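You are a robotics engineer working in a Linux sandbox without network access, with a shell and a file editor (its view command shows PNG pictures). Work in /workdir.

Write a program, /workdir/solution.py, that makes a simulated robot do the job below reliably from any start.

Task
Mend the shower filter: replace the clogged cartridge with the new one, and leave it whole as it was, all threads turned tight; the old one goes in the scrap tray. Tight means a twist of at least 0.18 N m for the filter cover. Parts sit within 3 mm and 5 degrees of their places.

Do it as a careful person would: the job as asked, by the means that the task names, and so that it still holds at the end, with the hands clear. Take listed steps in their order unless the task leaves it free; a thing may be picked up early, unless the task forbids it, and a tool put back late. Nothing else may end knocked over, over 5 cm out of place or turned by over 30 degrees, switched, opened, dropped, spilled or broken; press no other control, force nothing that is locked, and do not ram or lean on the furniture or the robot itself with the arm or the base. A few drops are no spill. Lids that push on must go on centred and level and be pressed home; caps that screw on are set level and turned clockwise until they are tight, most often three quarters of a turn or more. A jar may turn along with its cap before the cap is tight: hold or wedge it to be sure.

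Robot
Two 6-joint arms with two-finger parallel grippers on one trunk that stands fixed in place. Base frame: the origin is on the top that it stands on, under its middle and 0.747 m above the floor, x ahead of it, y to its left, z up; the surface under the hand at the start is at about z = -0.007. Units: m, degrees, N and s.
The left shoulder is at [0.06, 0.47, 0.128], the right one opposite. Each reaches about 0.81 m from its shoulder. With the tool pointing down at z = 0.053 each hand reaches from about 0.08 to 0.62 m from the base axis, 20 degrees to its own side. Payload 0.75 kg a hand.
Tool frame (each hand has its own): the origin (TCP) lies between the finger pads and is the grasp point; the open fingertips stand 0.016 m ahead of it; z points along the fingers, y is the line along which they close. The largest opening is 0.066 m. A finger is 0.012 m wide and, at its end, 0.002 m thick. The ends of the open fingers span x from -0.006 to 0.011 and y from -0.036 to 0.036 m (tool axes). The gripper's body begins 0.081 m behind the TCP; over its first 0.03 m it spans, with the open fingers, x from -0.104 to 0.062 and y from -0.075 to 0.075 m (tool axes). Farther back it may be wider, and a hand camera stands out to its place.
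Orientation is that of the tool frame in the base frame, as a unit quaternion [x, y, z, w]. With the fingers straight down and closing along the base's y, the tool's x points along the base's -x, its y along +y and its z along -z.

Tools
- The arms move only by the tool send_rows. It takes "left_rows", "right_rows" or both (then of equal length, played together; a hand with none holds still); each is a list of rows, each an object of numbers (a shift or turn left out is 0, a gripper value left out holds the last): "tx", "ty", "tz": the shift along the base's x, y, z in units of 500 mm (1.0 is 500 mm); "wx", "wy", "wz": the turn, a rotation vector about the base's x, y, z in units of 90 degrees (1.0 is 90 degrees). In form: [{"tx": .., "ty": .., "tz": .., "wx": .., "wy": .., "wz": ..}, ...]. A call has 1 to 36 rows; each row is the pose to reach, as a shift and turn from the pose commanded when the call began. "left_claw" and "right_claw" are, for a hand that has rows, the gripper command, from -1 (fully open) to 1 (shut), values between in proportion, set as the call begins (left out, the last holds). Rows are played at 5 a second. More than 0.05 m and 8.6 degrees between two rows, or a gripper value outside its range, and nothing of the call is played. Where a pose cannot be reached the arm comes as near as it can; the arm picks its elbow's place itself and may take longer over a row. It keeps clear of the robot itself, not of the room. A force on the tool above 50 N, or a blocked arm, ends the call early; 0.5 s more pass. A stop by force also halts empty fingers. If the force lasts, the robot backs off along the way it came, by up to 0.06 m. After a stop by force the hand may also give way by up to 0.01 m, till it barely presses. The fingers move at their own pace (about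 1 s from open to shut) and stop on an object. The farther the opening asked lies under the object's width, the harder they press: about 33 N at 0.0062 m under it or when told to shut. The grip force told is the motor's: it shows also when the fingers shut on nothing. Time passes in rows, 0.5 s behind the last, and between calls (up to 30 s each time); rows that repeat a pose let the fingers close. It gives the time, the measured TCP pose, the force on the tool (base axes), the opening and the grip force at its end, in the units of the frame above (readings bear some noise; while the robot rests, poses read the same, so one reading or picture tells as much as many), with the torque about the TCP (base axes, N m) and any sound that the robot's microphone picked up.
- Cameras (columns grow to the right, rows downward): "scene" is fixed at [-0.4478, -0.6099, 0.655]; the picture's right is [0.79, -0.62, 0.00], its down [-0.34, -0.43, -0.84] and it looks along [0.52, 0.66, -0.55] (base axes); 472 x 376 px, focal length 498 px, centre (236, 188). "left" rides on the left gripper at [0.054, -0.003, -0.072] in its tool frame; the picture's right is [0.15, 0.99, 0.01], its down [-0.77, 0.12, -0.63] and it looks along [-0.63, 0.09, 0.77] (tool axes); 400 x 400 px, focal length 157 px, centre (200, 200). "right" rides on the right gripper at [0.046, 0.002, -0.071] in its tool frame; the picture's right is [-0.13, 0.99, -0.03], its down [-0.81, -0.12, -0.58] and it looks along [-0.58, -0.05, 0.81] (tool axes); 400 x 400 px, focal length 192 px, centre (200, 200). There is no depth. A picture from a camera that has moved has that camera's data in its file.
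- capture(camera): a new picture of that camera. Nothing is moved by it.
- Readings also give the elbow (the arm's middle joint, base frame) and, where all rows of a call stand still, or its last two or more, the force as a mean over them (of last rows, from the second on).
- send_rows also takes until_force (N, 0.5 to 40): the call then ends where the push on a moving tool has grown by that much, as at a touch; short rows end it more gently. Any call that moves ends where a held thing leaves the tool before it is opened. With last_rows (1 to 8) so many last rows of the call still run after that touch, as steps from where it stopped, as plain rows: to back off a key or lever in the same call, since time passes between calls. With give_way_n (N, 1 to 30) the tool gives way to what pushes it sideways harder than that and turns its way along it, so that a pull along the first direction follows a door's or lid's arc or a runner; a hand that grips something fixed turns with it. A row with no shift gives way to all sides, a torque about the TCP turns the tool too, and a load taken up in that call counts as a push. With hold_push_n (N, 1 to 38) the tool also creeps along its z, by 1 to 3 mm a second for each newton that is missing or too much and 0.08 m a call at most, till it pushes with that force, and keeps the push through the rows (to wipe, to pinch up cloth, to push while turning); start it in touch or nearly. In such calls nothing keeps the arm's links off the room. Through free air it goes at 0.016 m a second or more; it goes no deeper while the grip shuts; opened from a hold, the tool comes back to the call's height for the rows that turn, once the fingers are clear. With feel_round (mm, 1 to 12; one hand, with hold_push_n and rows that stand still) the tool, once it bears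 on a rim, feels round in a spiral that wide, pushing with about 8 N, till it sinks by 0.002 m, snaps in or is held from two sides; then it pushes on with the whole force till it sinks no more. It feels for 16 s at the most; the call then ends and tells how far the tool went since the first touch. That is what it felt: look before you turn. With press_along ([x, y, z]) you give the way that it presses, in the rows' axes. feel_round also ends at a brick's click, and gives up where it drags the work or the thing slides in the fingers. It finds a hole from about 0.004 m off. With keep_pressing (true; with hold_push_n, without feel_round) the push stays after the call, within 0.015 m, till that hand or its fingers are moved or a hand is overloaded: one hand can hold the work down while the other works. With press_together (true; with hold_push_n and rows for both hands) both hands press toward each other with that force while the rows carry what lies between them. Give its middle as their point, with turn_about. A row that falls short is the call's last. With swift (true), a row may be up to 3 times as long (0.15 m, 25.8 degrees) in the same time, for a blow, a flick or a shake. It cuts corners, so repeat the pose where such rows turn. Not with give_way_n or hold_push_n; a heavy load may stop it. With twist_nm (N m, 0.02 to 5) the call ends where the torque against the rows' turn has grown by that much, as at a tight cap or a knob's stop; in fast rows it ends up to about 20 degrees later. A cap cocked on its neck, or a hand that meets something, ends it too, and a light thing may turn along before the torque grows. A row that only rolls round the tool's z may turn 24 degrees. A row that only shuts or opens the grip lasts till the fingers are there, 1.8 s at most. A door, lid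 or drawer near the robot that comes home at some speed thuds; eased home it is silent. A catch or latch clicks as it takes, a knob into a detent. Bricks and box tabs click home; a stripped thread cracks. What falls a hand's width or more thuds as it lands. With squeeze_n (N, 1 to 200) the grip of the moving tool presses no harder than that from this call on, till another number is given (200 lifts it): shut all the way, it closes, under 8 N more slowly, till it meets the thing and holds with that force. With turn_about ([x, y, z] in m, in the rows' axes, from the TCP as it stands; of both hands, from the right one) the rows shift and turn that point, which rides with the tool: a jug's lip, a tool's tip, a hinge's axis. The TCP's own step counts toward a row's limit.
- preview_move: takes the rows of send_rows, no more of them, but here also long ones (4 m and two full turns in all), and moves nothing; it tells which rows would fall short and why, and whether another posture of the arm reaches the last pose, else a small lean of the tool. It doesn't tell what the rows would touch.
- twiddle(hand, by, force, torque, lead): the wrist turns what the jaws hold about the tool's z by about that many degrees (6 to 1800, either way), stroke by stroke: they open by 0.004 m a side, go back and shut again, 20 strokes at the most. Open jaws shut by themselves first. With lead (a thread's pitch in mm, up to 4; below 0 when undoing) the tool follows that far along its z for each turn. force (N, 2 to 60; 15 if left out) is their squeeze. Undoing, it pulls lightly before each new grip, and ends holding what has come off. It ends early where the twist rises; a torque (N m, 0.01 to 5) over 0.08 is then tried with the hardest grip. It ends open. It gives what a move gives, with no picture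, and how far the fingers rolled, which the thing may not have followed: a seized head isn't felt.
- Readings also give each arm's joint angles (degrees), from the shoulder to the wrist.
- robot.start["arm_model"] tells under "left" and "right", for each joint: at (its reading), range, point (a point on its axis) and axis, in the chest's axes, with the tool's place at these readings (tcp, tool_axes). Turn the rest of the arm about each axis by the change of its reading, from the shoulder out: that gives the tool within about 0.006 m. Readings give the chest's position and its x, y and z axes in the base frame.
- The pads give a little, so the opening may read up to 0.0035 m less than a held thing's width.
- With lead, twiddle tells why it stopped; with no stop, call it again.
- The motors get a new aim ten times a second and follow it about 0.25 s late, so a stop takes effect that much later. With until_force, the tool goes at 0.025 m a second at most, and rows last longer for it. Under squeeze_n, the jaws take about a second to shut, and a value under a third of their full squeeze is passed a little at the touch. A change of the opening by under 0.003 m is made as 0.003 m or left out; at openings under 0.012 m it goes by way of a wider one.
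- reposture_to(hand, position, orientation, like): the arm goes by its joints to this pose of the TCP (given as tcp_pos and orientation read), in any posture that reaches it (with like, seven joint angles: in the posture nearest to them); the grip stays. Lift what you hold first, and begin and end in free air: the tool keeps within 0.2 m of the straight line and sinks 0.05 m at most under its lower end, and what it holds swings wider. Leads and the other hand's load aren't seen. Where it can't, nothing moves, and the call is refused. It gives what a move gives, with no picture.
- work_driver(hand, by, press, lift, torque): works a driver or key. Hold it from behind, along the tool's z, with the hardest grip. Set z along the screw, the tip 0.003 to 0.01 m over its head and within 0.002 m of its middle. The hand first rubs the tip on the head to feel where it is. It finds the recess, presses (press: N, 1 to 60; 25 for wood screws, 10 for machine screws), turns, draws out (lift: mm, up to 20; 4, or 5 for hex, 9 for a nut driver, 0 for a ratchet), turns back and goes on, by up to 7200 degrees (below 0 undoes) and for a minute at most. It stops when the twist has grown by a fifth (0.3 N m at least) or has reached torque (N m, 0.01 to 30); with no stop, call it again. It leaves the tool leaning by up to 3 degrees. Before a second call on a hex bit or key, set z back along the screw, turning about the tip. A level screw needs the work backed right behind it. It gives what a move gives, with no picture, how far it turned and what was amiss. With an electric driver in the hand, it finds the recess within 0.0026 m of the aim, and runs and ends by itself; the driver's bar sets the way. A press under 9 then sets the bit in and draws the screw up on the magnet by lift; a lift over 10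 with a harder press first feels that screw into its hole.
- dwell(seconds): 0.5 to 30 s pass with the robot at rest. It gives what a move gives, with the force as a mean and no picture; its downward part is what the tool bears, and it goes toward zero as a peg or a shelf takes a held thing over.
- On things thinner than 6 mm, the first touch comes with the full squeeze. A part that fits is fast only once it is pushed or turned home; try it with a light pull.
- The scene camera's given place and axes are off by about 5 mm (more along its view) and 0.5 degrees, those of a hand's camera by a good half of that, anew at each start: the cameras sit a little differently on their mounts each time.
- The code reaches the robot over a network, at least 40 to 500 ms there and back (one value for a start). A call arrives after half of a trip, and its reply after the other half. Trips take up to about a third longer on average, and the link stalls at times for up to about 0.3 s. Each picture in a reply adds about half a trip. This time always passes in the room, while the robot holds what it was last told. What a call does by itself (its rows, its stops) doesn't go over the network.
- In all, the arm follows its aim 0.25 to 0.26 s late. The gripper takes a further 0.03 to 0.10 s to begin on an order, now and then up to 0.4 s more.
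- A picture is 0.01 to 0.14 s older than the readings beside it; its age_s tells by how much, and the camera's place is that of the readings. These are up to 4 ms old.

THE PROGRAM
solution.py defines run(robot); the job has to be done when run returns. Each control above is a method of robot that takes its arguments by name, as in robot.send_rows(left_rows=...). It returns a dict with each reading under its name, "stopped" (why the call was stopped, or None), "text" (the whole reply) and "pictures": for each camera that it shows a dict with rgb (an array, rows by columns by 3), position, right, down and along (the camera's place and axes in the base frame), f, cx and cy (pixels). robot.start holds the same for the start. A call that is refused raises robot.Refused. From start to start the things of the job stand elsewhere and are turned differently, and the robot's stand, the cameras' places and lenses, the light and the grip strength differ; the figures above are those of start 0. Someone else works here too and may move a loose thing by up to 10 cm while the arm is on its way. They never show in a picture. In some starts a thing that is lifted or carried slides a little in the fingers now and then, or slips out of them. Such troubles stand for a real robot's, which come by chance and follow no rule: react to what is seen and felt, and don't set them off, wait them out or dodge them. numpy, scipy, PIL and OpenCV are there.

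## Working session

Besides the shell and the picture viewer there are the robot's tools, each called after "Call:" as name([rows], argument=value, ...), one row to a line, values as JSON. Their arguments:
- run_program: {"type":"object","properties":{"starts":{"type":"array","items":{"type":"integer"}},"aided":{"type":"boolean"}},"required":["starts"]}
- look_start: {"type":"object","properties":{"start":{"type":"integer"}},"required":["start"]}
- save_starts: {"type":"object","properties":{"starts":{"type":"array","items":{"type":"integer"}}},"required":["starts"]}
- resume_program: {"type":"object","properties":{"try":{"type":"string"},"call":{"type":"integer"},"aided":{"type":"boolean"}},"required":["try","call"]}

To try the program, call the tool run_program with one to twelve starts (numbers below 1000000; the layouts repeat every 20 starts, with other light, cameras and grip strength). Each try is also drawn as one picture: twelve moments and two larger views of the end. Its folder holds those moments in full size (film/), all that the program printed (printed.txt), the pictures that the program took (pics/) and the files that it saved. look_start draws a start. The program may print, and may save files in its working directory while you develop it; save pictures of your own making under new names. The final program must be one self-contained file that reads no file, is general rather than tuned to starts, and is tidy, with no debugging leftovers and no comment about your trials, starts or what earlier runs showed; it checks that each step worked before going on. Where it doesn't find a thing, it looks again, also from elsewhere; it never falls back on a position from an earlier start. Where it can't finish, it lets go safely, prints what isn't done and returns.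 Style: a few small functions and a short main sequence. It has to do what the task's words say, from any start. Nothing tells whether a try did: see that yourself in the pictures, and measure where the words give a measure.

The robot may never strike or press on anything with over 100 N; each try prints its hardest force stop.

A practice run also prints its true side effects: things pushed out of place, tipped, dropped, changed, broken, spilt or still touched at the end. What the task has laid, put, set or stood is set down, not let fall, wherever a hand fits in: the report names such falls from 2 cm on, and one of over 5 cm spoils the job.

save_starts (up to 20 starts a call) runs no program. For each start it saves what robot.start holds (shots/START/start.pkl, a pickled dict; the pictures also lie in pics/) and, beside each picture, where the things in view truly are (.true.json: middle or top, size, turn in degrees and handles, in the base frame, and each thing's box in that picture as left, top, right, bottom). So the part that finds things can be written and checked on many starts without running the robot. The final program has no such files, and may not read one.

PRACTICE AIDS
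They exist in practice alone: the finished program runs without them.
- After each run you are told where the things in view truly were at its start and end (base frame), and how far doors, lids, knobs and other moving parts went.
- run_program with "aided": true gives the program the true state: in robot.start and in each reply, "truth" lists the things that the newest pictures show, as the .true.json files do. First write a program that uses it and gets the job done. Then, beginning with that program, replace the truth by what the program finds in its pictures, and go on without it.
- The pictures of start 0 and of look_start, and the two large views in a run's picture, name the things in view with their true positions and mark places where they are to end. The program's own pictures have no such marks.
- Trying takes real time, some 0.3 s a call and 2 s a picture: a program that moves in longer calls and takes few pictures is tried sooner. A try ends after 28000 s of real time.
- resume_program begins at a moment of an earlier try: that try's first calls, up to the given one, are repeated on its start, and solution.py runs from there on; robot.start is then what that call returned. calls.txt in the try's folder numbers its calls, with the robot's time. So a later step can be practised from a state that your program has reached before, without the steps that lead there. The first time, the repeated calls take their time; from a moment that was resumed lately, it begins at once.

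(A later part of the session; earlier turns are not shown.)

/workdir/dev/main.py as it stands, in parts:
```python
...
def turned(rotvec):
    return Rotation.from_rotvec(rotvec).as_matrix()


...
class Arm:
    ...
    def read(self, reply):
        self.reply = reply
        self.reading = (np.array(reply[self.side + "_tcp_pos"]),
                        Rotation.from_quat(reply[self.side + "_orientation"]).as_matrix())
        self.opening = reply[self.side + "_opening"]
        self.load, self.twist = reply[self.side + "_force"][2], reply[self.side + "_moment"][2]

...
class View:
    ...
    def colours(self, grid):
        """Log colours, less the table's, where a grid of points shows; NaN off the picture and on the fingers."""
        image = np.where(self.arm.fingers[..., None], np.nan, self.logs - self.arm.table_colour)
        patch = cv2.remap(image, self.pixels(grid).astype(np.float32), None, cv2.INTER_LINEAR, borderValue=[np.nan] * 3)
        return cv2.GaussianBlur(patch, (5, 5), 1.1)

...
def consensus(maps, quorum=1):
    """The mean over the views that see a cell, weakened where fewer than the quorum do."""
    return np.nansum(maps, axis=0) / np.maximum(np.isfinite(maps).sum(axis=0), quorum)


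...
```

```bash
cd /workdir && awk 'length>120 {print FILENAME": "FNR": "$0}' dev/main.py && cmp dev/main.py solution.py; sed -n 1,430p dev/main.py
```

```text
dev/main.py: 199:             path += [(from_position + shift * k, turned(swing * k) @ from_axes) for k in np.arange(1, parts + 1) / parts]
dev/main.py: 379:         blueness = ndimage.gaussian_filter(consensus([view.colours(grid) @ [-1, 0, 1] for view in views]), 0.009 / pitch)
"""Replace the shower filter's cartridge: cover off, old one to scrap, new one in, cover tight."""
import itertools
from collections import namedtuple
from contextlib import suppress

import cv2
import numpy as np
from scipy import ndimage
from scipy.optimize import least_squares
from scipy.spatial.transform import Rotation

# The arms. A pose is (x, y, z, tilt about x, tilt about y, wrist roll), in m and rad.
SHOULDERS = {"left": np.array([0.06, 0.47, 0.128]), "right": np.array([0.06, -0.47, 0.128])}
MAST = np.array([-0.04, 0.0])  # the robot's own pole between the arms
UPPER_ARM, FOREARM, HAND, ELBOW_BEND, REACH = 0.30585, 0.3, 0.1997, 0.19595, 0.602
JOINT_RANGE = np.radians([[-170, -100, 16, -170, 8, -170], [170, 68, 172, 170, 124, 170]])
# How far each joint trails its command when it turns back or on, and what a metre of reach adds.
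LAGS = np.radians([[-0.15, 0.25, -0.8, -0.18, -0.22, -0.2], [0.15, 0.25, -0.05, 0.18, 0.22, 0.2]])
LAGS_PER_REACH = np.radians([[0, -4.5, 0, 0, 0, 0], [0, -1.1, 0, 0, 0, 0]])
STIFFNESS = np.array([265, 227, 37])
# Spread of the unknowns: six joint zeros, then the shift and turn of the hand's camera.
ERROR_SPREAD = np.r_[np.radians([0.5, 0.7, 0.7, 3, 3, 4]), [0.003] * 3, np.radians([0.2] * 3)]
# Points of the table that the hand covers, upright and laid on its side.
HAND_UPRIGHT = np.array([[-0.11, 0], [-0.07, 0], [0, 0.06], [0, -0.06], [0.06, 0]])
HAND_LAID = np.array([[0.08, 0.06], [0.08, -0.06], [0.1, 0], [0.16, 0.03], [0.16, -0.03], [0.21, 0]])
DEG = np.pi / 180
UP = np.array([0.0, 0.0, 1.0])

# A part: its width, the circles that show on it (radius, depth under its top), how blue its top may be,
# and a test for the colour of its side.
Part = namedtuple("Part", "name width rings blueness side")
CAP_RINGS = ((0.0068, 0.0), (0.0202, 0.003))
NEW = Part("new cartridge", 0.04, CAP_RINGS, (0.3, 9), lambda red, green, blue: np.maximum(red, blue) > 0.17)
OLD = Part("old cartridge", 0.04, CAP_RINGS, (-9, 0.2), lambda red, green, blue: red > blue + 0.25)
COVER = Part("cover", 0.055, ((0.0262, 0.003), (0.024, 0.071)), (-0.05, 0.6), lambda red, green, blue: blue > red + 0.1)
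FILTER = Part("filter", 0.055, CAP_RINGS + ((0.0262, -0.003),), (-9, 0.3), None)
# The seat is the top of a seated cartridge. These lie so far under it, roughly:
TABLE_DROP, CARTRIDGE_DROP, COVER_DROP = 0.14, 0.04, 0.047
GRASP_DEPTH, CARRY_RISE, STROKE, TIGHT = 0.03, 0.11, 140 * DEG, 0.42
# Where a hand looks the table over from: distance from the shoulder, bearing inward, roll and lean.
LOOKOUTS = ((0.2, 30, 0, 0), (0.37, 50, -40, 0), (0.38, 70, 45, 0), (0.42, 78, 0, 25), (0.3, 90, 80, 0),
            (0.18, 95, 0, 0), (0.25, 80, 0, 30), (0.25, 50, 0, 30), (0.19, 60, 0, 0))
LOOKOUT_HEIGHT, TABLE_MIDDLE = 0.33, (0.2, -0.1)


class Failed(Exception):
    """A step did not work."""


class Missing(Failed):
    """A part could not be found and gripped anywhere."""


# ---- Moving ----

def pose_at(xy, z, roll=0.0, tilt=(0.0, 0.0)):
    return np.array([xy[0], xy[1], z, tilt[0], tilt[1], roll])


def turned(rotvec):
    return Rotation.from_rotvec(rotvec).as_matrix()


def turn_between(first, second):
    return Rotation.from_matrix(second @ first.T).as_rotvec()


def gap(points, other):
    """Level distance."""
    return np.linalg.norm(points[..., :2] - other[:2], axis=-1)


def unit(vectors):
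    return vectors / np.linalg.norm(vectors, axis=-1, keepdims=True)


class Arm:
    """One arm, moved in true poses: it makes up for its joints' zeros and their friction."""

    def __init__(self, robot, side):
        self.robot, self.side, self.shoulder = robot, side, SHOULDERS[side]
        self.inward, self.errors = -np.sign(self.shoulder[1]), np.zeros(12)
        self.trims, self.sense = np.zeros((2, 6)), np.zeros(6, int)
        self.read(robot.start)
        self.command = self.reading
        self.goal = self.pose
        self.survey, self.fingers, self.table_colour = [], None, None

    def read(self, reply):
        self.reply = reply
        self.reading = (np.array(reply[self.side + "_tcp_pos"]),
                        Rotation.from_quat(reply[self.side + "_orientation"]).as_matrix())
        self.opening = reply[self.side + "_opening"]
        self.load, self.twist = reply[self.side + "_force"][2], reply[self.side + "_moment"][2]

    def forward(self, q):
        """The tool's position and axes at these joint angles."""
        angles = np.array([q[1] + ELBOW_BEND, q[1] + q[2]])
        out, up = np.sin(angles) @ [UPPER_ARM, FOREARM], np.cos(angles) @ [UPPER_ARM, FOREARM]
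        axes = (Rotation.from_euler("ZY", [q[0], angles[1]]) * Rotation.from_euler("ZYZ", q[3:])).as_matrix()
        return self.shoulder + [out * np.cos(q[0]), out * np.sin(q[0]), up] + HAND * axes[:, 2], axes

    def inverse(self, position, axes):
        """The joint angles for the tool's position and axes."""
        wrist = position - HAND * axes[:, 2] - self.shoulder
        span = np.linalg.norm(wrist)
        bend = np.arccos(np.clip((span**2 - UPPER_ARM**2 - FOREARM**2) / (2 * UPPER_ARM * FOREARM), -1, 1))
        upper = np.arccos(wrist[2] / span) - np.arctan2(FOREARM * np.sin(bend), UPPER_ARM + FOREARM * np.cos(bend))
        waist = np.arctan2(wrist[1], wrist[0])
        hand = Rotation.from_euler("ZY", [waist, upper + bend]).inv() * Rotation.from_matrix(axes)
        return np.r_[waist, upper - ELBOW_BEND, bend + ELBOW_BEND, hand.as_euler("ZYZ")]

    def bearing(self, point):
        return np.arctan2(point[1] - self.shoulder[1], point[0] - self.shoulder[0])

    def distance(self, point):
        return np.hypot(point[0] - self.shoulder[0], point[1] - self.shoulder[1])

    def polar(self, distance, bearing):
        return self.shoulder[:2] + distance * np.array([np.cos(bearing), np.sin(bearing)])

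    def leaning(self, point, z, lean, swing=0.0, roll=0.0):
        """A pose with the fingers leant away from the shoulder, then swung clockwise about the vertical."""
        way = self.bearing(point) - swing
        return pose_at(point, z, swing + roll, lean * np.array([np.sin(way), -np.cos(way)]))

    def roll_towards(self, point, way):
        """The roll at a point that makes the camera look this way."""
        return np.angle(np.exp(1j * self.bearing(point)) / complex(*way[:2]))

    def axes_at(self, pose):
        return turned([*pose[3:5], 0]) @ turned(UP * (self.bearing(pose) - pose[5])) @ np.diag([-1, 1, -1])

    def joints_at(self, pose):
        """The joint readings for a pose, or for the nearest one that leaves the elbow bent."""
        axes = self.axes_at(pose)
        wrist = pose[:3] - HAND * axes[:, 2] - self.shoulder
        return self.inverse(pose[:3] - wrist * max(1 - REACH / np.linalg.norm(wrist), 0), axes) - self.errors[:6]

    def ceiling(self, pose):
        """The greatest height at which the arm reaches this pose."""
        back = -HAND * self.axes_at(pose)[:, 2]
        return self.shoulder[2] - back[2] + np.sqrt(max(REACH**2 - self.distance(pose[:3] + back) ** 2, 0))

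    def lean_at(self, point):
        """The least lean that leaves room to lift something from this point."""
        leans = np.arange(0, 65, 5) * DEG
        return next((lean for lean in leans if self.ceiling(self.leaning(point, 0, lean)) > point[2] + 0.09), leans[-1])

    def lookout(self, distance, bearing, roll, lean):
        point = self.polar(distance, self.inward * bearing * DEG)
        return self.leaning(point, LOOKOUT_HEIGHT, lean * DEG, roll=self.inward * roll * DEG)

    @property
    def tool(self):
        """The tool's true position and axes."""
        return self.forward(self.inverse(*self.reading) + self.errors[:6])

    @property
    def pose(self):
        position, axes = self.tool
        tilt = Rotation.align_vectors([axes[:, 2]], [-UP])[0].as_rotvec()
        level = self.axes_at(np.r_[position, tilt[:2], 0]).T @ axes
        return np.r_[position, tilt[:2], np.arctan2(level[1, 0], level[0, 0])]

    def send(self, commands, **options):
        """Play these motor poses as rows; tells whether the arm stopped short."""
        rows = [np.r_[(position - self.command[0]) / 0.5, turn_between(self.command[1], axes) / (90 * DEG)]
                for position, axes in commands]
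        rows = [dict(zip(("tx", "ty", "tz", "wx", "wy", "wz"), row.tolist())) for row in rows]
        self.read(self.robot.send_rows(**{self.side + "_rows": rows}, **options))
        self.command = commands[-1]
        if stopped := bool(self.reply["stopped"] or "out of reach" in self.reply["text"]):
            self.anchor()
        return stopped

    def motor_pose(self, q, push, slack):
        """The command that brings the joints to q and bears down there with this force."""
        levers = np.cumsum([HAND * np.sin(q[1] + q[2] + q[4]), FOREARM * np.sin(q[1] + q[2]),
                            UPPER_ARM * np.sin(q[1] + ELBOW_BEND)])[::-1]
        lags = LAGS + LAGS_PER_REACH * (levers[0] - 0.8 * levers[2]) + self.trims
        lead = lags.mean(axis=0) if slack else lags[self.sense, range(6)]
        lead[[1, 2, 4]] += push * levers / STIFFNESS
        return self.forward(np.clip(q + lead, *JOINT_RANGE))

    def path_to(self, goal, step, turn, push, slack):
        """Motor poses along the straight way."""
        start, last = self.pose, self.inverse(*self.reading)
        count = int(max(np.linalg.norm(goal[:3] - start[:3]) / step, np.linalg.norm(goal[3:] - start[3:]) / turn)) + 1
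        path = [self.command]
        for pose in np.linspace(start, goal, count + 1)[1:]:
            q = self.joints_at(pose)
            moving = np.abs(q - last) > 0.13 * DEG
            self.sense, last = np.where(moving, q > last, self.sense), np.where(moving, q, last)
            position, axes = self.motor_pose(q, push, slack)
            from_position, from_axes = path[-1]
            shift, swing = position - from_position, turn_between(from_axes, axes)
            parts = int(max(np.linalg.norm(shift) / 0.048, np.linalg.norm(swing) / (8.3 * DEG))) + 1
            path += [(from_position + shift * k, turned(swing * k) @ from_axes) for k in np.arange(1, parts + 1) / parts]
        return path[1:]

    def probe(self, goal, step=0.025, turn=7 * DEG, push=0, slack=False, **options):
        """Go straight towards a pose; tells whether the arm stopped short."""
        if self.ceiling(goal) < min(goal[2], 0.15):
            raise Failed(f"the {self.side} hand cannot reach that far")
        self.goal = np.r_[goal[:2], min(goal[2], self.ceiling(goal)), goal[3:]]
        path = self.path_to(self.goal, step, turn, push, slack)
        return any(self.send(path[first:first + 21], **options) for first in range(0, len(path), 21))

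    def move(self, goal, step=0.025, **options):
        """Go straight to a pose, with nothing expected in the way."""
        if self.probe(goal, step, **options):
            self.goal = self.pose
            raise Failed(f"the {self.side} hand met something or lost what it held")

    def settle(self, goal, step=0.025, tries=6):
        """Go to a pose through free air, learning the joints' lag until the tool is there."""
        for _ in range(tries):
            self.move(goal, step)
            short = self.joints_at(self.goal) - self.inverse(*self.reading)
            self.trims[self.sense, range(6)] += 0.4 * np.clip(short, -0.5 * DEG, 0.5 * DEG)
            miss = self.pose - self.goal
            if np.linalg.norm(miss[:3] * [1, 1, 0.5]) < 0.001 and np.linalg.norm(miss[3:5]) < 0.5 * DEG:
                return

    def anchor(self):
        """Give the motors an absolute aim, from which later rows count."""
        self.command = self.reading
        position, axes = self.motor_pose(self.inverse(*self.reading), 0, True)
        with suppress(self.robot.Refused):
            self.read(self.robot.reposture_to(hand=self.side, position=position.tolist(),
                                              orientation=Rotation.from_matrix(axes).as_quat().tolist(),
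                                              like=self.reply[self.side + "_joint angles"]))
            self.command = position, axes

    def above(self, z):
        """The present goal at another height."""
        return np.r_[self.goal[:2], z, self.goal[3:]]

    def lower(self, z, force):
        """Edge down to a height, or until something bears this force."""
        push = 0
        while self.pose[2] > z + 0.001:
            before = self.pose[2]
            stopped = self.probe(self.above(before - 0.003), push=push)
            sunk, strained = before - self.pose[2], self.load > 40
            if stopped or sunk < 0.001 and (push >= force or strained):
                return
            push = np.clip(push + (-8 if strained else 4 if sunk < 0.002 else -4 if sunk > 0.005 else 0), 0, force)

    def holds(self, part):
        return abs(self.opening - part.width) < 0.007

    def grip(self, part):
        self.send([self.command], squeeze_n=30, **{self.side + "_claw": 1})
        return self.holds(part)

    def release(self):
        """Take the strain off what the fingers hold, then open them."""
        self.probe(self.above(self.pose[2]), slack=True)
        self.send([self.command], **{self.side + "_claw": -1})

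    def look(self):
        return View(self, self.robot.capture(camera=self.side)["pictures"][self.side])


# ---- Seeing ----

class View:
    """A picture from a hand's camera."""

    def __init__(self, arm, picture):
        position, axes = arm.reading
        self.arm, self.joints = arm, arm.inverse(position, axes)
        self.mount = (axes.T @ (picture["position"] - position),
                      axes.T @ np.column_stack([picture["right"], picture["down"], picture["along"]]))
        self.rgb = np.asarray(picture["rgb"], np.uint8)
        self.logs = np.log(self.rgb.astype(np.float32) + 8)
        self.focal, self.centre = picture["f"], np.array([picture["cx"], picture["cy"]]) - 0.5

    def camera(self, errors=None):
        """The camera's true position and axes."""
        errors = self.arm.errors if errors is None else errors
        position, axes = self.arm.forward(self.joints + errors[:6])
        return position + axes @ (self.mount[0] + errors[6:9]), axes @ turned(errors[9:]) @ self.mount[1]

    def pixels(self, points):
        position, axes = self.camera()
        local = (points - position) @ axes
        return self.centre + self.focal * local[..., :2] / np.maximum(local[..., 2:], 1e-3)

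    def colours(self, grid):
        """Log colours, less the table's, where a grid of points shows; NaN off the picture and on the fingers."""
        image = np.where(self.arm.fingers[..., None], np.nan, self.logs - self.arm.table_colour)
        patch = cv2.remap(image, self.pixels(grid).astype(np.float32), None, cv2.INTER_LINEAR, borderValue=[np.nan] * 3)
        return cv2.GaussianBlur(patch, (5, 5), 1.1)

    def landmarks(self):
        """Rays (camera axes) and descriptors of the picture's distinct points."""
        grey = cv2.resize(cv2.cvtColor(self.rgb, cv2.COLOR_RGB2GRAY), None, fx=2, fy=2, interpolation=cv2.INTER_CUBIC)
        sift = cv2.SIFT_create(1500, contrastThreshold=0.02, sigma=1.8, enable_precise_upscale=True)
        points, looks = sift.detectAndCompute(grey, None)
        flat = (np.array([point.pt for point in points]) / 2 - 0.25 - self.centre) / self.focal
        return unit(np.c_[flat, np.ones(len(flat))]), unit(np.sqrt(looks))


def matched_rays(first, second):
    """The rays of the landmarks that two pictures share, without those on the fingers."""
    (rays, looks), (other_rays, other_looks) = first, second
    gaps = np.sqrt(np.maximum(2 - 2 * looks @ other_looks.T, 0))
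    best, ranked = gaps.argmin(1), np.partition(gaps, 1, axis=1)
    good = (ranked[:, 0] < 0.75 * ranked[:, 1]) & (gaps.argmin(0)[best] == np.arange(len(best)))
    good &= np.linalg.norm(rays - other_rays[best], axis=1) > 0.01
    return rays[good], other_rays[best[good]]


def calibrate(arm, views):
    """Find the joint zeros and camera mount under which the rays to the same landmarks meet."""
    marks = [view.landmarks() for view in views]
    pairs = [(i, j, *matched_rays(marks[i], marks[j])) for i, j in itertools.combinations(range(len(views)), 2)]

    def misses(errors):
        cameras, found = [view.camera(errors) for view in views], []
        for i, j, rays, other_rays in pairs:
            line, other = cameras[i][0] - cameras[j][0], other_rays @ cameras[j][1].T
            normal, other_normal = np.cross(line, rays @ cameras[i][1].T), np.cross(line, other)
            found.append((normal * other).sum(1) / np.sqrt((normal**2 + other_normal**2).sum(1)))
        return views[0].focal * np.concatenate(found)

    for tolerance in (4, 2, 1, 0.5, 0.5, 0.4, 0.4):
        weights = 1 / (1 + (misses(arm.errors) / tolerance) ** 2) / max(tolerance, 0.6)
        arm.errors = least_squares(lambda errors: np.r_[weights * misses(errors), errors / ERROR_SPREAD],
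                                   arm.errors, x_scale=ERROR_SPREAD, max_nfev=3).x


def level_grid(centre, half, pitch):
    steps = np.arange(-round(half / pitch), round(half / pitch) + 1) * pitch
    return centre + np.stack(np.meshgrid(steps, steps, 0, indexing="ij"), axis=-1)[:, :, 0]


def read_map(values, grid, points):
    cells = (points - grid[0, 0])[..., :2] / gap(grid[1, 0], grid[0, 0])
    return ndimage.map_coordinates(values, np.moveaxis(np.atleast_2d(cells), -1, 0), order=1)


def peak(grid, score):
    return grid[np.unravel_index(score.argmax(), score.shape)], score.max()


def correlate(image, kernel):
    return cv2.filter2D(image, -1, kernel, borderType=cv2.BORDER_CONSTANT)


def consensus(maps, quorum=1):
    """The mean over the views that see a cell, weakened where fewer than the quorum do."""
    return np.nansum(maps, axis=0) / np.maximum(np.isfinite(maps).sum(axis=0), quorum)


def ring_score(views, grid, radius, pitch):
    """How well colour edges follow a level circle round each point of the grid (up to 1)."""
    edges = []
    for view in views:
        along_x, along_y = np.gradient(view.colours(grid), axis=(0, 1))
        slopes = (along_x + 1j * along_y) ** 2
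        edges.append(slopes.sum(axis=2) * (np.abs(slopes).sum(axis=2) + (0.008 + 7 * pitch) ** 2) ** -1)
    edge = consensus(edges, min(len(views) / 2, 3))
    offsets = level_grid(0, 1.2 * radius + 3 * pitch, pitch) @ [1, 1j, 0]
    ring = np.exp(-((np.abs(offsets) - radius) / (0.7 * pitch + 0.05 * radius)) ** 2)
    kernel = ring / ring.sum() * np.exp(2j * np.angle(offsets))
    return correlate(edge.real, kernel.real) + correlate(edge.imag, kernel.imag)


def locate(views, part, guess, half=0.04, spread=0.02):
    """The middle of a standing part's top within these bounds of a guess, or None."""
    pitch, found = max(0.0005, half / 160), []
    for rise in np.linspace(-spread, spread, 2 * round(spread / (4 * pitch - 0.001)) + 1):
        grid = level_grid(guess + UP * rise, half, pitch)
        score = np.mean([ring_score(views, grid - UP * depth, radius, pitch) for radius, depth in part.rings], axis=0)
        blueness = ndimage.gaussian_filter(consensus([view.colours(grid) @ [-1, 0, 1] for view in views]), 0.009 / pitch)
        off_mast = np.linalg.norm(grid[..., :2], axis=-1) > 0.07
        found.append(peak(grid, score * off_mast * (part.blueness[0] < blueness) * (blueness < part.blueness[1])))
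    top, score = max(found, key=lambda match: match[1])
    return top if score > 0.35 else None


def is_bare(red, green, blue):
    return (np.ptp([red, green, blue], axis=0) < 0.14) & (-0.6 < green) & (green < 0.3)


def is_red(red, green, blue):
    return red - green > np.maximum(green - blue, 0.3)


def share(views, grid, test, quorum=1):
    """The share of the views in which each point of the grid passes a colour test."""
    red, green, blue = np.moveaxis([view.colours(grid) for view in views], -1, 0)
    return consensus(np.where(np.isnan(red), np.nan, test(red, green, blue)), quorum)


def open_table(arm, points):
    """Whether the survey showed bare table at these points, or nothing wider than a cartridge."""
    grid = level_grid(np.r_[TABLE_MIDDLE, 0.02], 0.5, 0.005)
    regions = ndimage.label(ndimage.grey_opening(share(arm.survey, grid, is_bare), 5) > 0.45)[0]
    table = regions == 1 + np.bincount(regions.ravel())[1:].argmax()
    return read_map(ndimage.grey_closing(table.astype(float), 11), grid, points) > 0.5


def fit_box(grid, evidence, length, width):
    """The middle, score and long direction of the level box whose evidence most exceeds its border's."""
    cells, fits = level_grid(0, 0.8 * length, gap(grid[1, 0], grid[0, 0])), []
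    for yaw in np.arange(0, 180, 5) * DEG:
        axes = turned(UP * yaw)
        beyond = np.max(np.abs(cells @ axes[:, :2]) - [length / 2, width / 2], axis=-1)
        inside, border = beyond < 0, np.abs(beyond - 0.008) < 0.008
        fits.append((*peak(grid, correlate(evidence, inside / inside.sum() - border / border.sum())), axes[:, 0]))
    return max(fits, key=lambda fit: fit[1])


def locate_tray(views, seat, guess, half):
    """The middle of the red tray near a guess, or None."""
    grid = level_grid(np.r_[guess[:2], seat[2] - TABLE_DROP + 0.015], half, 0.003)
    middle, score, _ = fit_box(grid, share(views, grid, is_red) * (gap(grid, seat) > 0.09), 0.166, 0.136)
    return middle if score > 0.3 else None


def locate_fallen(views, part, seat, guess, half):
    """The middle of a part that lies on the open table near a guess, and the way to its top; or None."""
    grid = level_grid(np.r_[guess[:2], seat[2] - TABLE_DROP + part.width / 2], half + 0.07, 0.002)
    arm = views[0].arm
    was_free = open_table(arm, grid) & (share(arm.survey, grid, part.side) < 0.5)
```

```bash
cd /workdir && sed -n 430,850p dev/main.py
```

```text
    was_free = open_table(arm, grid) & (share(arm.survey, grid, part.side) < 0.5)
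    middle, score, way = fit_box(grid, share(views, grid, part.side, 2) ** 3 * was_free, 0.092, part.width)
    if score < 0.35 or gap(middle, guess) > half:
        return None
    # The end with less red in it is a cartridge's top, but the cover's collar.
    red = consensus([view.colours(grid)[..., 0] for view in views])
    ahead, behind = (red[gap(grid, middle + end * way) < 0.01].mean() for end in (0.04, -0.04))
    return middle, way if (ahead < behind) != (part is COVER) else -way


def room_around(views, centre, points):
    """How far the bare table stretches round each of these points near a place on it."""
    grid = level_grid(centre, 0.4, 0.004)
    room = ndimage.distance_transform_edt(ndimage.median_filter(share(views, grid, is_bare), 5) > 0.6) * 0.004
    return np.minimum(read_map(room, grid, points), gap(points, MAST) - 0.06)


def clearest_roll(arm, views, foot, rolls=range(-135, 136, 15), outline=HAND_UPRIGHT):
    """The roll that keeps the hand farthest from other things when it works over a place on the table."""
    rolls = np.radians(rolls)
    points = np.array([foot + outline @ arm.axes_at(pose_at(foot, 0, roll)).T[:2] for roll in rolls])
    return rolls[np.argmax(np.minimum(room_around(views, foot, points), 0.03).sum(axis=1) - 0.004 * np.abs(rolls))]


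def parking_place(arm, views, seat):
    """The place on the table, in easy reach, with the most room round it and on the way from the filter."""
    foot = seat - UP * TABLE_DROP
    places = level_grid(foot, 0.22, 0.01)
    room = room_around(views, foot, np.array([places, 0.7 * places + 0.3 * foot]))
    reach = gap(places, arm.shoulder)
    handy = (0.23 < reach) & (reach < 0.38) & (places[..., 0] > 0) & (gap(places, foot) > 0.14)
    off_robot = np.minimum(reach - 0.18, gap(places, MAST) - 0.145)
    place, room = peak(places, np.min([room[0], room[1] + 0.04, off_robot], axis=0) * handy)
    if room < 0.04:
        raise Failed("there is no room to put anything down")
    return place


# ---- Looking about ----

def look_from(arm, poses):
    views = []
    for pose in poses:
        arm.settle(pose, step=0.03, tries=1)
        views.append(arm.look())
    return views


def tour(arm, shift=0.0):
    """Pictures of the whole table, from the lookouts or so far beyond them."""
    return look_from(arm, [arm.lookout(distance + shift, *angles) for distance, *angles in LOOKOUTS])


def inspect(arm, point):
    """Close pictures of a point from several sides."""
    poses, lean = [], arm.lean_at(point)
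    distance = arm.distance(point) - 0.085 * np.sin(lean) - (0.06 if gap(point, MAST) < 0.135 else 0)
    for back, roll in ((0.07, 0), (0, -110), (0, 0), (0, 110)):
        xy = arm.polar(max(distance - back, 0.16), arm.bearing(point))
        poses.append(arm.leaning(xy, point[2] + 0.085 * np.cos(lean), lean, roll=roll * DEG))
    return look_from(arm, poses)


def look_past(arm, point, z):
    """Pictures of a point from both sides of the held part, blanked where they are alike, as they are on that part."""
    views = look_from(arm, [arm.leaning(point, z, 20 * DEG, side, -side) for side in (90 * DEG, -90 * DEG)])
    alike = np.abs(ndimage.gaussian_filter((views[0].logs - views[1].logs) @ [1, -1, 0], 2)) < 0.2
    for view in views:
        view.logs[alike] = np.nan
    return views


def withdraw(arm):
    """Rise straight out of the work and draw back to the arm's own side."""
    arm.move(arm.above(max(arm.pose[2], 0.24)), step=0.015)
    for lookout in (LOOKOUTS[-1], LOOKOUTS[0]):
        arm.move(arm.lookout(*lookout), step=0.035)


def get_ready(arm):
    """Look the table over, and learn the fingers' outline, the table's colour and the arm's errors from it."""
    arm.survey = tour(arm)
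    withdraw(arm)
    logs = np.array([view.logs for view in arm.survey])
    brightest = logs.mean(axis=-1).max(axis=0)
    arm.fingers = ndimage.binary_dilation(ndimage.binary_opening(brightest < np.percentile(brightest, [8, 60]).mean()),
                                          iterations=4)
    arm.table_colour = np.median(logs[:, :logs.shape[1] // 3], axis=(0, 1, 2))
    calibrate(arm, arm.survey)


def search(arm, name, finder):
    """What the finder makes out in the survey or, failing that, in new pictures from changing places."""
    for views in itertools.chain([arm.survey], (tour(arm, shift) for shift in (0.04, 0.02))):
        if (found := finder(views)) is not None:
            return found
    raise Failed(f"the {name} is not to be seen")


def sightings(arm, part, seat):
    """Wherever new pictures from changing places show a part on the table, lying or standing."""
    middle = np.r_[TABLE_MIDDLE, seat[2] - CARTRIDGE_DROP]
    for shift in (0.0, 0.04, 0.02):
        views = tour(arm, shift)
        if fallen := locate_fallen(views, part, seat, middle, 0.42):
            yield np.r_[fallen[0][:2], middle[2]]
        if (top := locate(views, part, middle, 0.4)) is not None and open_table(arm, top):
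            yield top


def measure(arm, part, guess):
    """The exact top of a part in the filter, with the arm calibrated for working there."""
    views = inspect(arm, guess)
    calibrate(arm, arm.survey + views)
    return locate(views, part, guess, 0.08)


# ---- Taking and putting ----

def pull_free(arm):
    """Pull the held cartridge from the socket, ever harder, twisting it to and fro so that it cannot wedge."""
    start, effort = arm.pose, 0
    for twist in [6 * DEG, -6 * DEG] * 15:
        height = arm.pose[2]
        tilt = (turned(-UP * twist) @ np.r_[start[3:5], 0])[:2]
        stopped = arm.probe(pose_at(start, height + 0.003 + 0.0005 * effort, start[5] + twist, tilt), push=-effort / 2)
        if arm.pose[2] > start[2] + 0.022:
            arm.goal = start
            return
        if stopped or arm.load < -42:
            effort /= 2
        elif arm.pose[2] < height + 0.002:
            effort = min(effort + 4, 36)
    raise Failed("the cartridge does not come out")


def lift(arm, part, seat):
    """Raise the held part until it can pass over the filter."""
    if part is not COVER and gap(arm.pose, seat) < 0.04:
        pull_free(arm)
    arm.move(arm.above(seat[2] + CARRY_RISE), step=0.006)
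    check_hold(arm, part)


def check_hold(arm, part):
    if not arm.holds(part):
        raise Failed(f"the {part.name} slipped out of the fingers")


def take_standing(arm, part, top, roll):
    """Grip a standing part, if a last look shows it still there; tells whether that worked."""
    lean = arm.lean_at(top)
    arm.move(arm.leaning(top, top[2] + 0.07, lean, 0 if lean else roll))
    arm.settle(arm.above(top[2] + 0.025))
    again = locate([arm.look()], part, top, spread=0)
    if again is None or gap(again, top) > 0.006:
        return False
    arm.settle(arm.above(top[2] - GRASP_DEPTH * np.cos(lean)), step=0.01, tries=3)
    return arm.grip(part)


def take_fallen(arm, part, pose):
    """Grip a lying part, finding the table by touch; tells whether that worked."""
    arm.move(np.r_[pose[:2], pose[2] + 0.18, pose[3:]])
    arm.settle(arm.above(pose[2] + 0.06), step=0.015)
    arm.lower(pose[2] - 0.025, 4)
    arm.move(arm.above(arm.pose[2] + part.width / 2 - 0.018))
    return arm.grip(part)


def turn_over(arm, part, views, seat):
    """Lift the gripped part, swing the hand onto its side and set the part down where there is room."""
    place = parking_place(arm, views, seat)
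    lift(arm, part, seat)
    arm.move(pose_at(place, seat[2] + CARRY_RISE))
    swing = clearest_roll(arm, views, place, (-90, -60, 60, 90), HAND_LAID)
    put(arm, part, arm.leaning(place, place[2] + 0.055, 65 * DEG, swing))


def stand_up(arm, part, middle, way, seat):
    """Take a lying part from over its top end and stand it on the table."""
    views = tour(arm)
    if take_fallen(arm, part, arm.leaning(middle + 0.012 * way, middle[2], -25 * DEG, arm.roll_towards(middle, way))):
        turn_over(arm, part, views, seat)


def take(arm, part, guess, seat):
    """Look closely at a place and grip the part there, unless it first has to be stood up; tells if it is held."""
    views = inspect(arm, guess)
    if (top := locate(views, part, guess, 0.08)) is not None:
        return take_standing(arm, part, top, clearest_roll(arm, views, np.r_[top[:2], seat[2] - TABLE_DROP]))
    if fallen := locate_fallen(views, part, seat, guess, 0.06):
        middle, way = fallen
        if part is OLD:
            roll = min(arm.roll_towards(middle, way), arm.roll_towards(middle, -way), key=abs)
            return take_fallen(arm, part, arm.leaning(middle, middle[2], arm.lean_at(middle + 0.03 * UP), roll=roll))
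        stand_up(arm, part, middle, way, seat)
    return False


def pick(arm, part, last_seen, seat):
    """Take a part and lift it, searching anew whenever it is not where it was; tells the pose of the grasp."""
    for guess in itertools.chain([top for top in last_seen if top is not None], sightings(arm, part, seat)):
        if take(arm, part, guess, seat):
            grasp = arm.goal
            lift(arm, part, seat)
            return grasp
        let_go(arm)
    raise Missing(f"the {part.name} could not be found and gripped")


def put(arm, part, pose, force=4):
    """Bring the held part over its place and lower it by touch, since it may have slid in the fingers."""
    arm.settle(np.r_[pose[:2], arm.goal[2], pose[3:]])
    check_hold(arm, part)
    arm.settle(arm.above(pose[2] + 0.055), step=0.01, tries=2)
    arm.lower(pose[2] - 0.025, force)
    check_hold(arm, part)


def let_go(arm):
    """Set down whatever the hand still holds, open it and withdraw."""
    if 0.02 < arm.opening < 0.063:
        arm.lower(0.02, 4)
    arm.release()
    withdraw(arm)


# ---- The cover's thread ----

def regrip(arm, roll):
    arm.release()
    arm.move(np.r_[arm.above(arm.pose[2])[:5], roll], slack=True)
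    if not arm.grip(COVER):
        raise Failed("the cover is no longer between the fingers")


def unscrew(arm, seat):
    """Turn the gripped cover back, stroke by stroke, until a light pull lifts it."""
    for _ in range(8):
        for roll in (0, -STROKE):
            arm.move(pose_at(seat, arm.pose[2] + 0.0012, min(roll, arm.pose[5])), push=-2)
        height = arm.pose[2]
        arm.move(arm.above(height + 0.006), step=0.003)
        if arm.pose[2] > height + 0.002:
            arm.move(arm.above(height + 0.016), step=0.003)
        if arm.pose[2] > height + 0.008:
            return
        regrip(arm, STROKE)
    raise Failed("the cover does not come off")


def screw_on(arm, seat):
    """Turn the gripped cover on, in small steps once it resists, until it is tight; tells how far it went."""
    total, resists = 0, False
    for _ in range(120):
        if arm.pose[5] > STROKE - 2 * DEG:
            regrip(arm, -STROKE)
        height, roll = arm.pose[[2, 5]]
        if resists:
            stopped = arm.probe(pose_at(seat, height, roll + 4 * DEG), slack=True)
        else:
            stopped = arm.probe(pose_at(seat, height - 0.0006, min(roll + 71 * DEG, STROKE)),
                                turn=4 * DEG, push=2, twist_nm=0.2)
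        total += arm.pose[5] - roll
        if resists and arm.twist > TIGHT:
            arm.move(arm.pose, slack=True)
            return total
        resists = stopped or arm.twist > 0.12
    raise Failed("the cover does not come tight")


def grip_cover(arm, seat, roll):
    """Grip the top of the filter; tells whether the cover is on it."""
    arm.move(pose_at(seat, seat[2] + 0.08, roll))
    arm.settle(arm.above(seat[2] + 0.035))
    arm.settle(arm.above(seat[2] - 0.02), step=0.01, tries=2)
    return arm.grip(COVER)


def take_off(arm, seat):
    """Unscrew and lift the gripped cover. If it drops back, it catches on the neck until it is turned in a little."""
    unscrew(arm, seat)
    try:
        lift(arm, COVER, seat)
    except Failed:
        let_go(arm)
        if grip_cover(arm, seat, 0):
            arm.probe(pose_at(seat, arm.pose[2], 90 * DEG), turn=4 * DEG, twist_nm=0.2)
        raise


# ---- The steps of the job ----

def find_seat(arm):
    rough = search(arm, "filter", lambda views: locate(views, FILTER, np.r_[TABLE_MIDDLE, TABLE_DROP], 0.32))
    if (seat := measure(arm, FILTER, rough)) is None:
        arm.survey = tour(arm, 0.04)
        raise Failed("the filter cannot be made out")
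    return seat


def remove_cover(arm, seat):
    """Unscrew the cover and stand it on the table; tells where its top is."""
    place = parking_place(arm, arm.survey, seat)
    top = np.r_[place[:2], seat[2] - COVER_DROP]
    if grip_cover(arm, seat, STROKE):
        take_off(arm, seat)
        put(arm, COVER, pose_at(top, top[2] - GRASP_DEPTH, clearest_roll(arm, arm.survey, place)))
    elif not arm.holds(OLD):
        raise Failed("the fingers missed the cover")
    arm.release()
    return top


def put_in_tray(arm, grasp, tray, seat):
    """Set the old cartridge in the tray the way up that it was taken; tells where the tray is by then."""
    lean, high, low = np.linalg.norm(grasp[3:5]), seat[2] + CARRY_RISE, seat[2] - CARTRIDGE_DROP - GRASP_DEPTH
    as_taken = (lean, arm.inward * lean, grasp[5])
    views = look_past(arm, tray, high)
    arm.move(arm.leaning(tray, high, *as_taken))
    if (tray := locate_tray(views, seat, tray, 0.2)) is None:
        raise Failed("the tray is not to be seen")
    put(arm, OLD, arm.leaning(tray, min(low, grasp[2]), *as_taken))
    arm.release()
    arm.move(arm.above(high), step=0.015)
    return tray


def scrap_old(arm, seat):
    """Pull the clogged cartridge and set it in the tray, where it must then hide some of the red floor."""
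    tray = search(arm, "tray", lambda views: locate_tray(views, seat, seat + [0, 0.25, 0], 0.35))
    with suppress(Missing):
        grasp = pick(arm, OLD, [measure(arm, OLD, seat)], seat)
        tray = put_in_tray(arm, grasp, tray, seat)
    views = look_from(arm, [arm.leaning(tray, seat[2] + CARRY_RISE, arm.lean_at(np.r_[tray[:2], seat[2]]))])
    floor = level_grid(tray, 0.045, 0.003)
    if share(views, floor, is_red)[gap(floor, tray) < 0.045].mean() > 0.98:
        raise Failed("the old cartridge is not in the tray")


def seat_new(arm, seat):
    """Push the new cartridge into the socket until it stands as low as the old one did."""
    pick(arm, NEW, [locate(arm.survey, NEW, np.r_[TABLE_MIDDLE, seat[2] - CARTRIDGE_DROP], 0.32), seat], seat)
    put(arm, NEW, pose_at(seat, seat[2] - GRASP_DEPTH, 90 * DEG), force=32)
    arm.release()
    for _ in range(3):
        arm.move(arm.above(seat[2] + 0.08), step=0.01)
        if (top := locate(inspect(arm, seat), NEW, seat + UP * 0.012)) is None:
            raise Failed("the new cartridge is not in the socket")
        if top[2] < seat[2] + 0.0015:
            return
        press_home(arm, top, seat)
    raise Failed("the new cartridge does not go home")


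def press_home(arm, top, seat):
    """Press on the cartridge's cap with shut fingers."""
    arm.settle(pose_at(top, top[2] + 0.03))
    arm.grip(NEW)
    arm.lower(seat[2] + 0.005, 36)
    arm.move(arm.above(top[2] + 0.03), step=0.01)
    arm.release()


def refit_cover(arm, seat, cover):
    """Set the cover on the neck, unless it has slipped onto it already, and screw it tight."""
    try:
        pick(arm, COVER, [cover], seat)
        put(arm, COVER, pose_at(seat, seat[2] - 0.015, -STROKE))
    except Failed:
        let_go(arm)
        if not grip_cover(arm, seat, -STROKE):
            raise
    if arm.pose[2] > seat[2] + 0.03:
        turn_over(arm, COVER, arm.survey, seat)
        raise Failed("the cover does not go over the cartridge this way up")
    if screw_on(arm, seat) < 360 * DEG:
        take_off(arm, seat)
        put(arm, COVER, pose_at(cover, cover[2] - GRASP_DEPTH))
        raise Failed("the cover binds too early in its thread")
    arm.release()


def attempt(step, arm, *known):
    """Do a step, up to three times if it goes wrong, and leave the hand open and clear."""
    for tries_left in (2, 1, 0):
        try:
            return step(arm, *known)
        except (Failed, arm.robot.Refused) as trouble:
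            if not tries_left:
                raise
            print(f"Trying again: {trouble}.")
        finally:
            let_go(arm)


def run(robot):
    left, right = Arm(robot, "left"), Arm(robot, "right")
    todo = ["cover off", "old cartridge into the tray", "new cartridge in", "cover on and tight"]
    try:
        for arm in (left, right):
            arm.move(arm.above(max(arm.pose[2], LOOKOUT_HEIGHT)))
            arm.anchor()
            arm.move(arm.lookout(*LOOKOUTS[0]))
        get_ready(left)
        get_ready(right)
        seat = attempt(find_seat, right)
        cover = attempt(remove_cover, right, seat)
        todo.pop(0)
        attempt(scrap_old, left, seat)
        todo.pop(0)
        attempt(seat_new, right, seat)
        todo.pop(0)
        attempt(refit_cover, right, seat, cover)
        print("Done: the new cartridge is in, the cover is tight and the old cartridge is in the tray.")
    except (Failed, robot.Refused) as trouble:
        print(f"Not done: {', '.join(todo)} ({trouble}).")
```

```bash
cd /workdir && cp dev/main.py dev/main_v5.py && python3 - <<'E'
p='dev/main.py'
s=open(p).read()
a="""            path += [(from_position + shift * k, turned(swing * k) @ from_axes) for k in np.arange(1, parts + 1) / parts]
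"""
b="""            path += [(from_position + shift * k, turned(swing * k) @ from_axes)
                     for k in np.arange(1, parts + 1) / parts]
"""
assert a in s
s=s.replace(a,b)
a="""        blueness = ndimage.gaussian_filter(consensus([view.colours(grid) @ [-1, 0, 1] for view in views]), 0.009 / pitch)
"""
b="""        blueness = consensus([view.colours(grid) @ [-1, 0, 1] for view in views])
        blueness = ndimage.gaussian_filter(blueness, 0.009 / pitch)
"""
assert a in s
s=s.replace(a,b)
open(p,'w').write(s)
E
cp dev/main.py solution.py && awk 'length>120' solution.py | wc -l && python3 -c "import ast;ast.parse(open('solution.py').read())" && grep -n "truth\|open(" solution.py; wc -l solution.py
```

```text
0
849 solution.py
```

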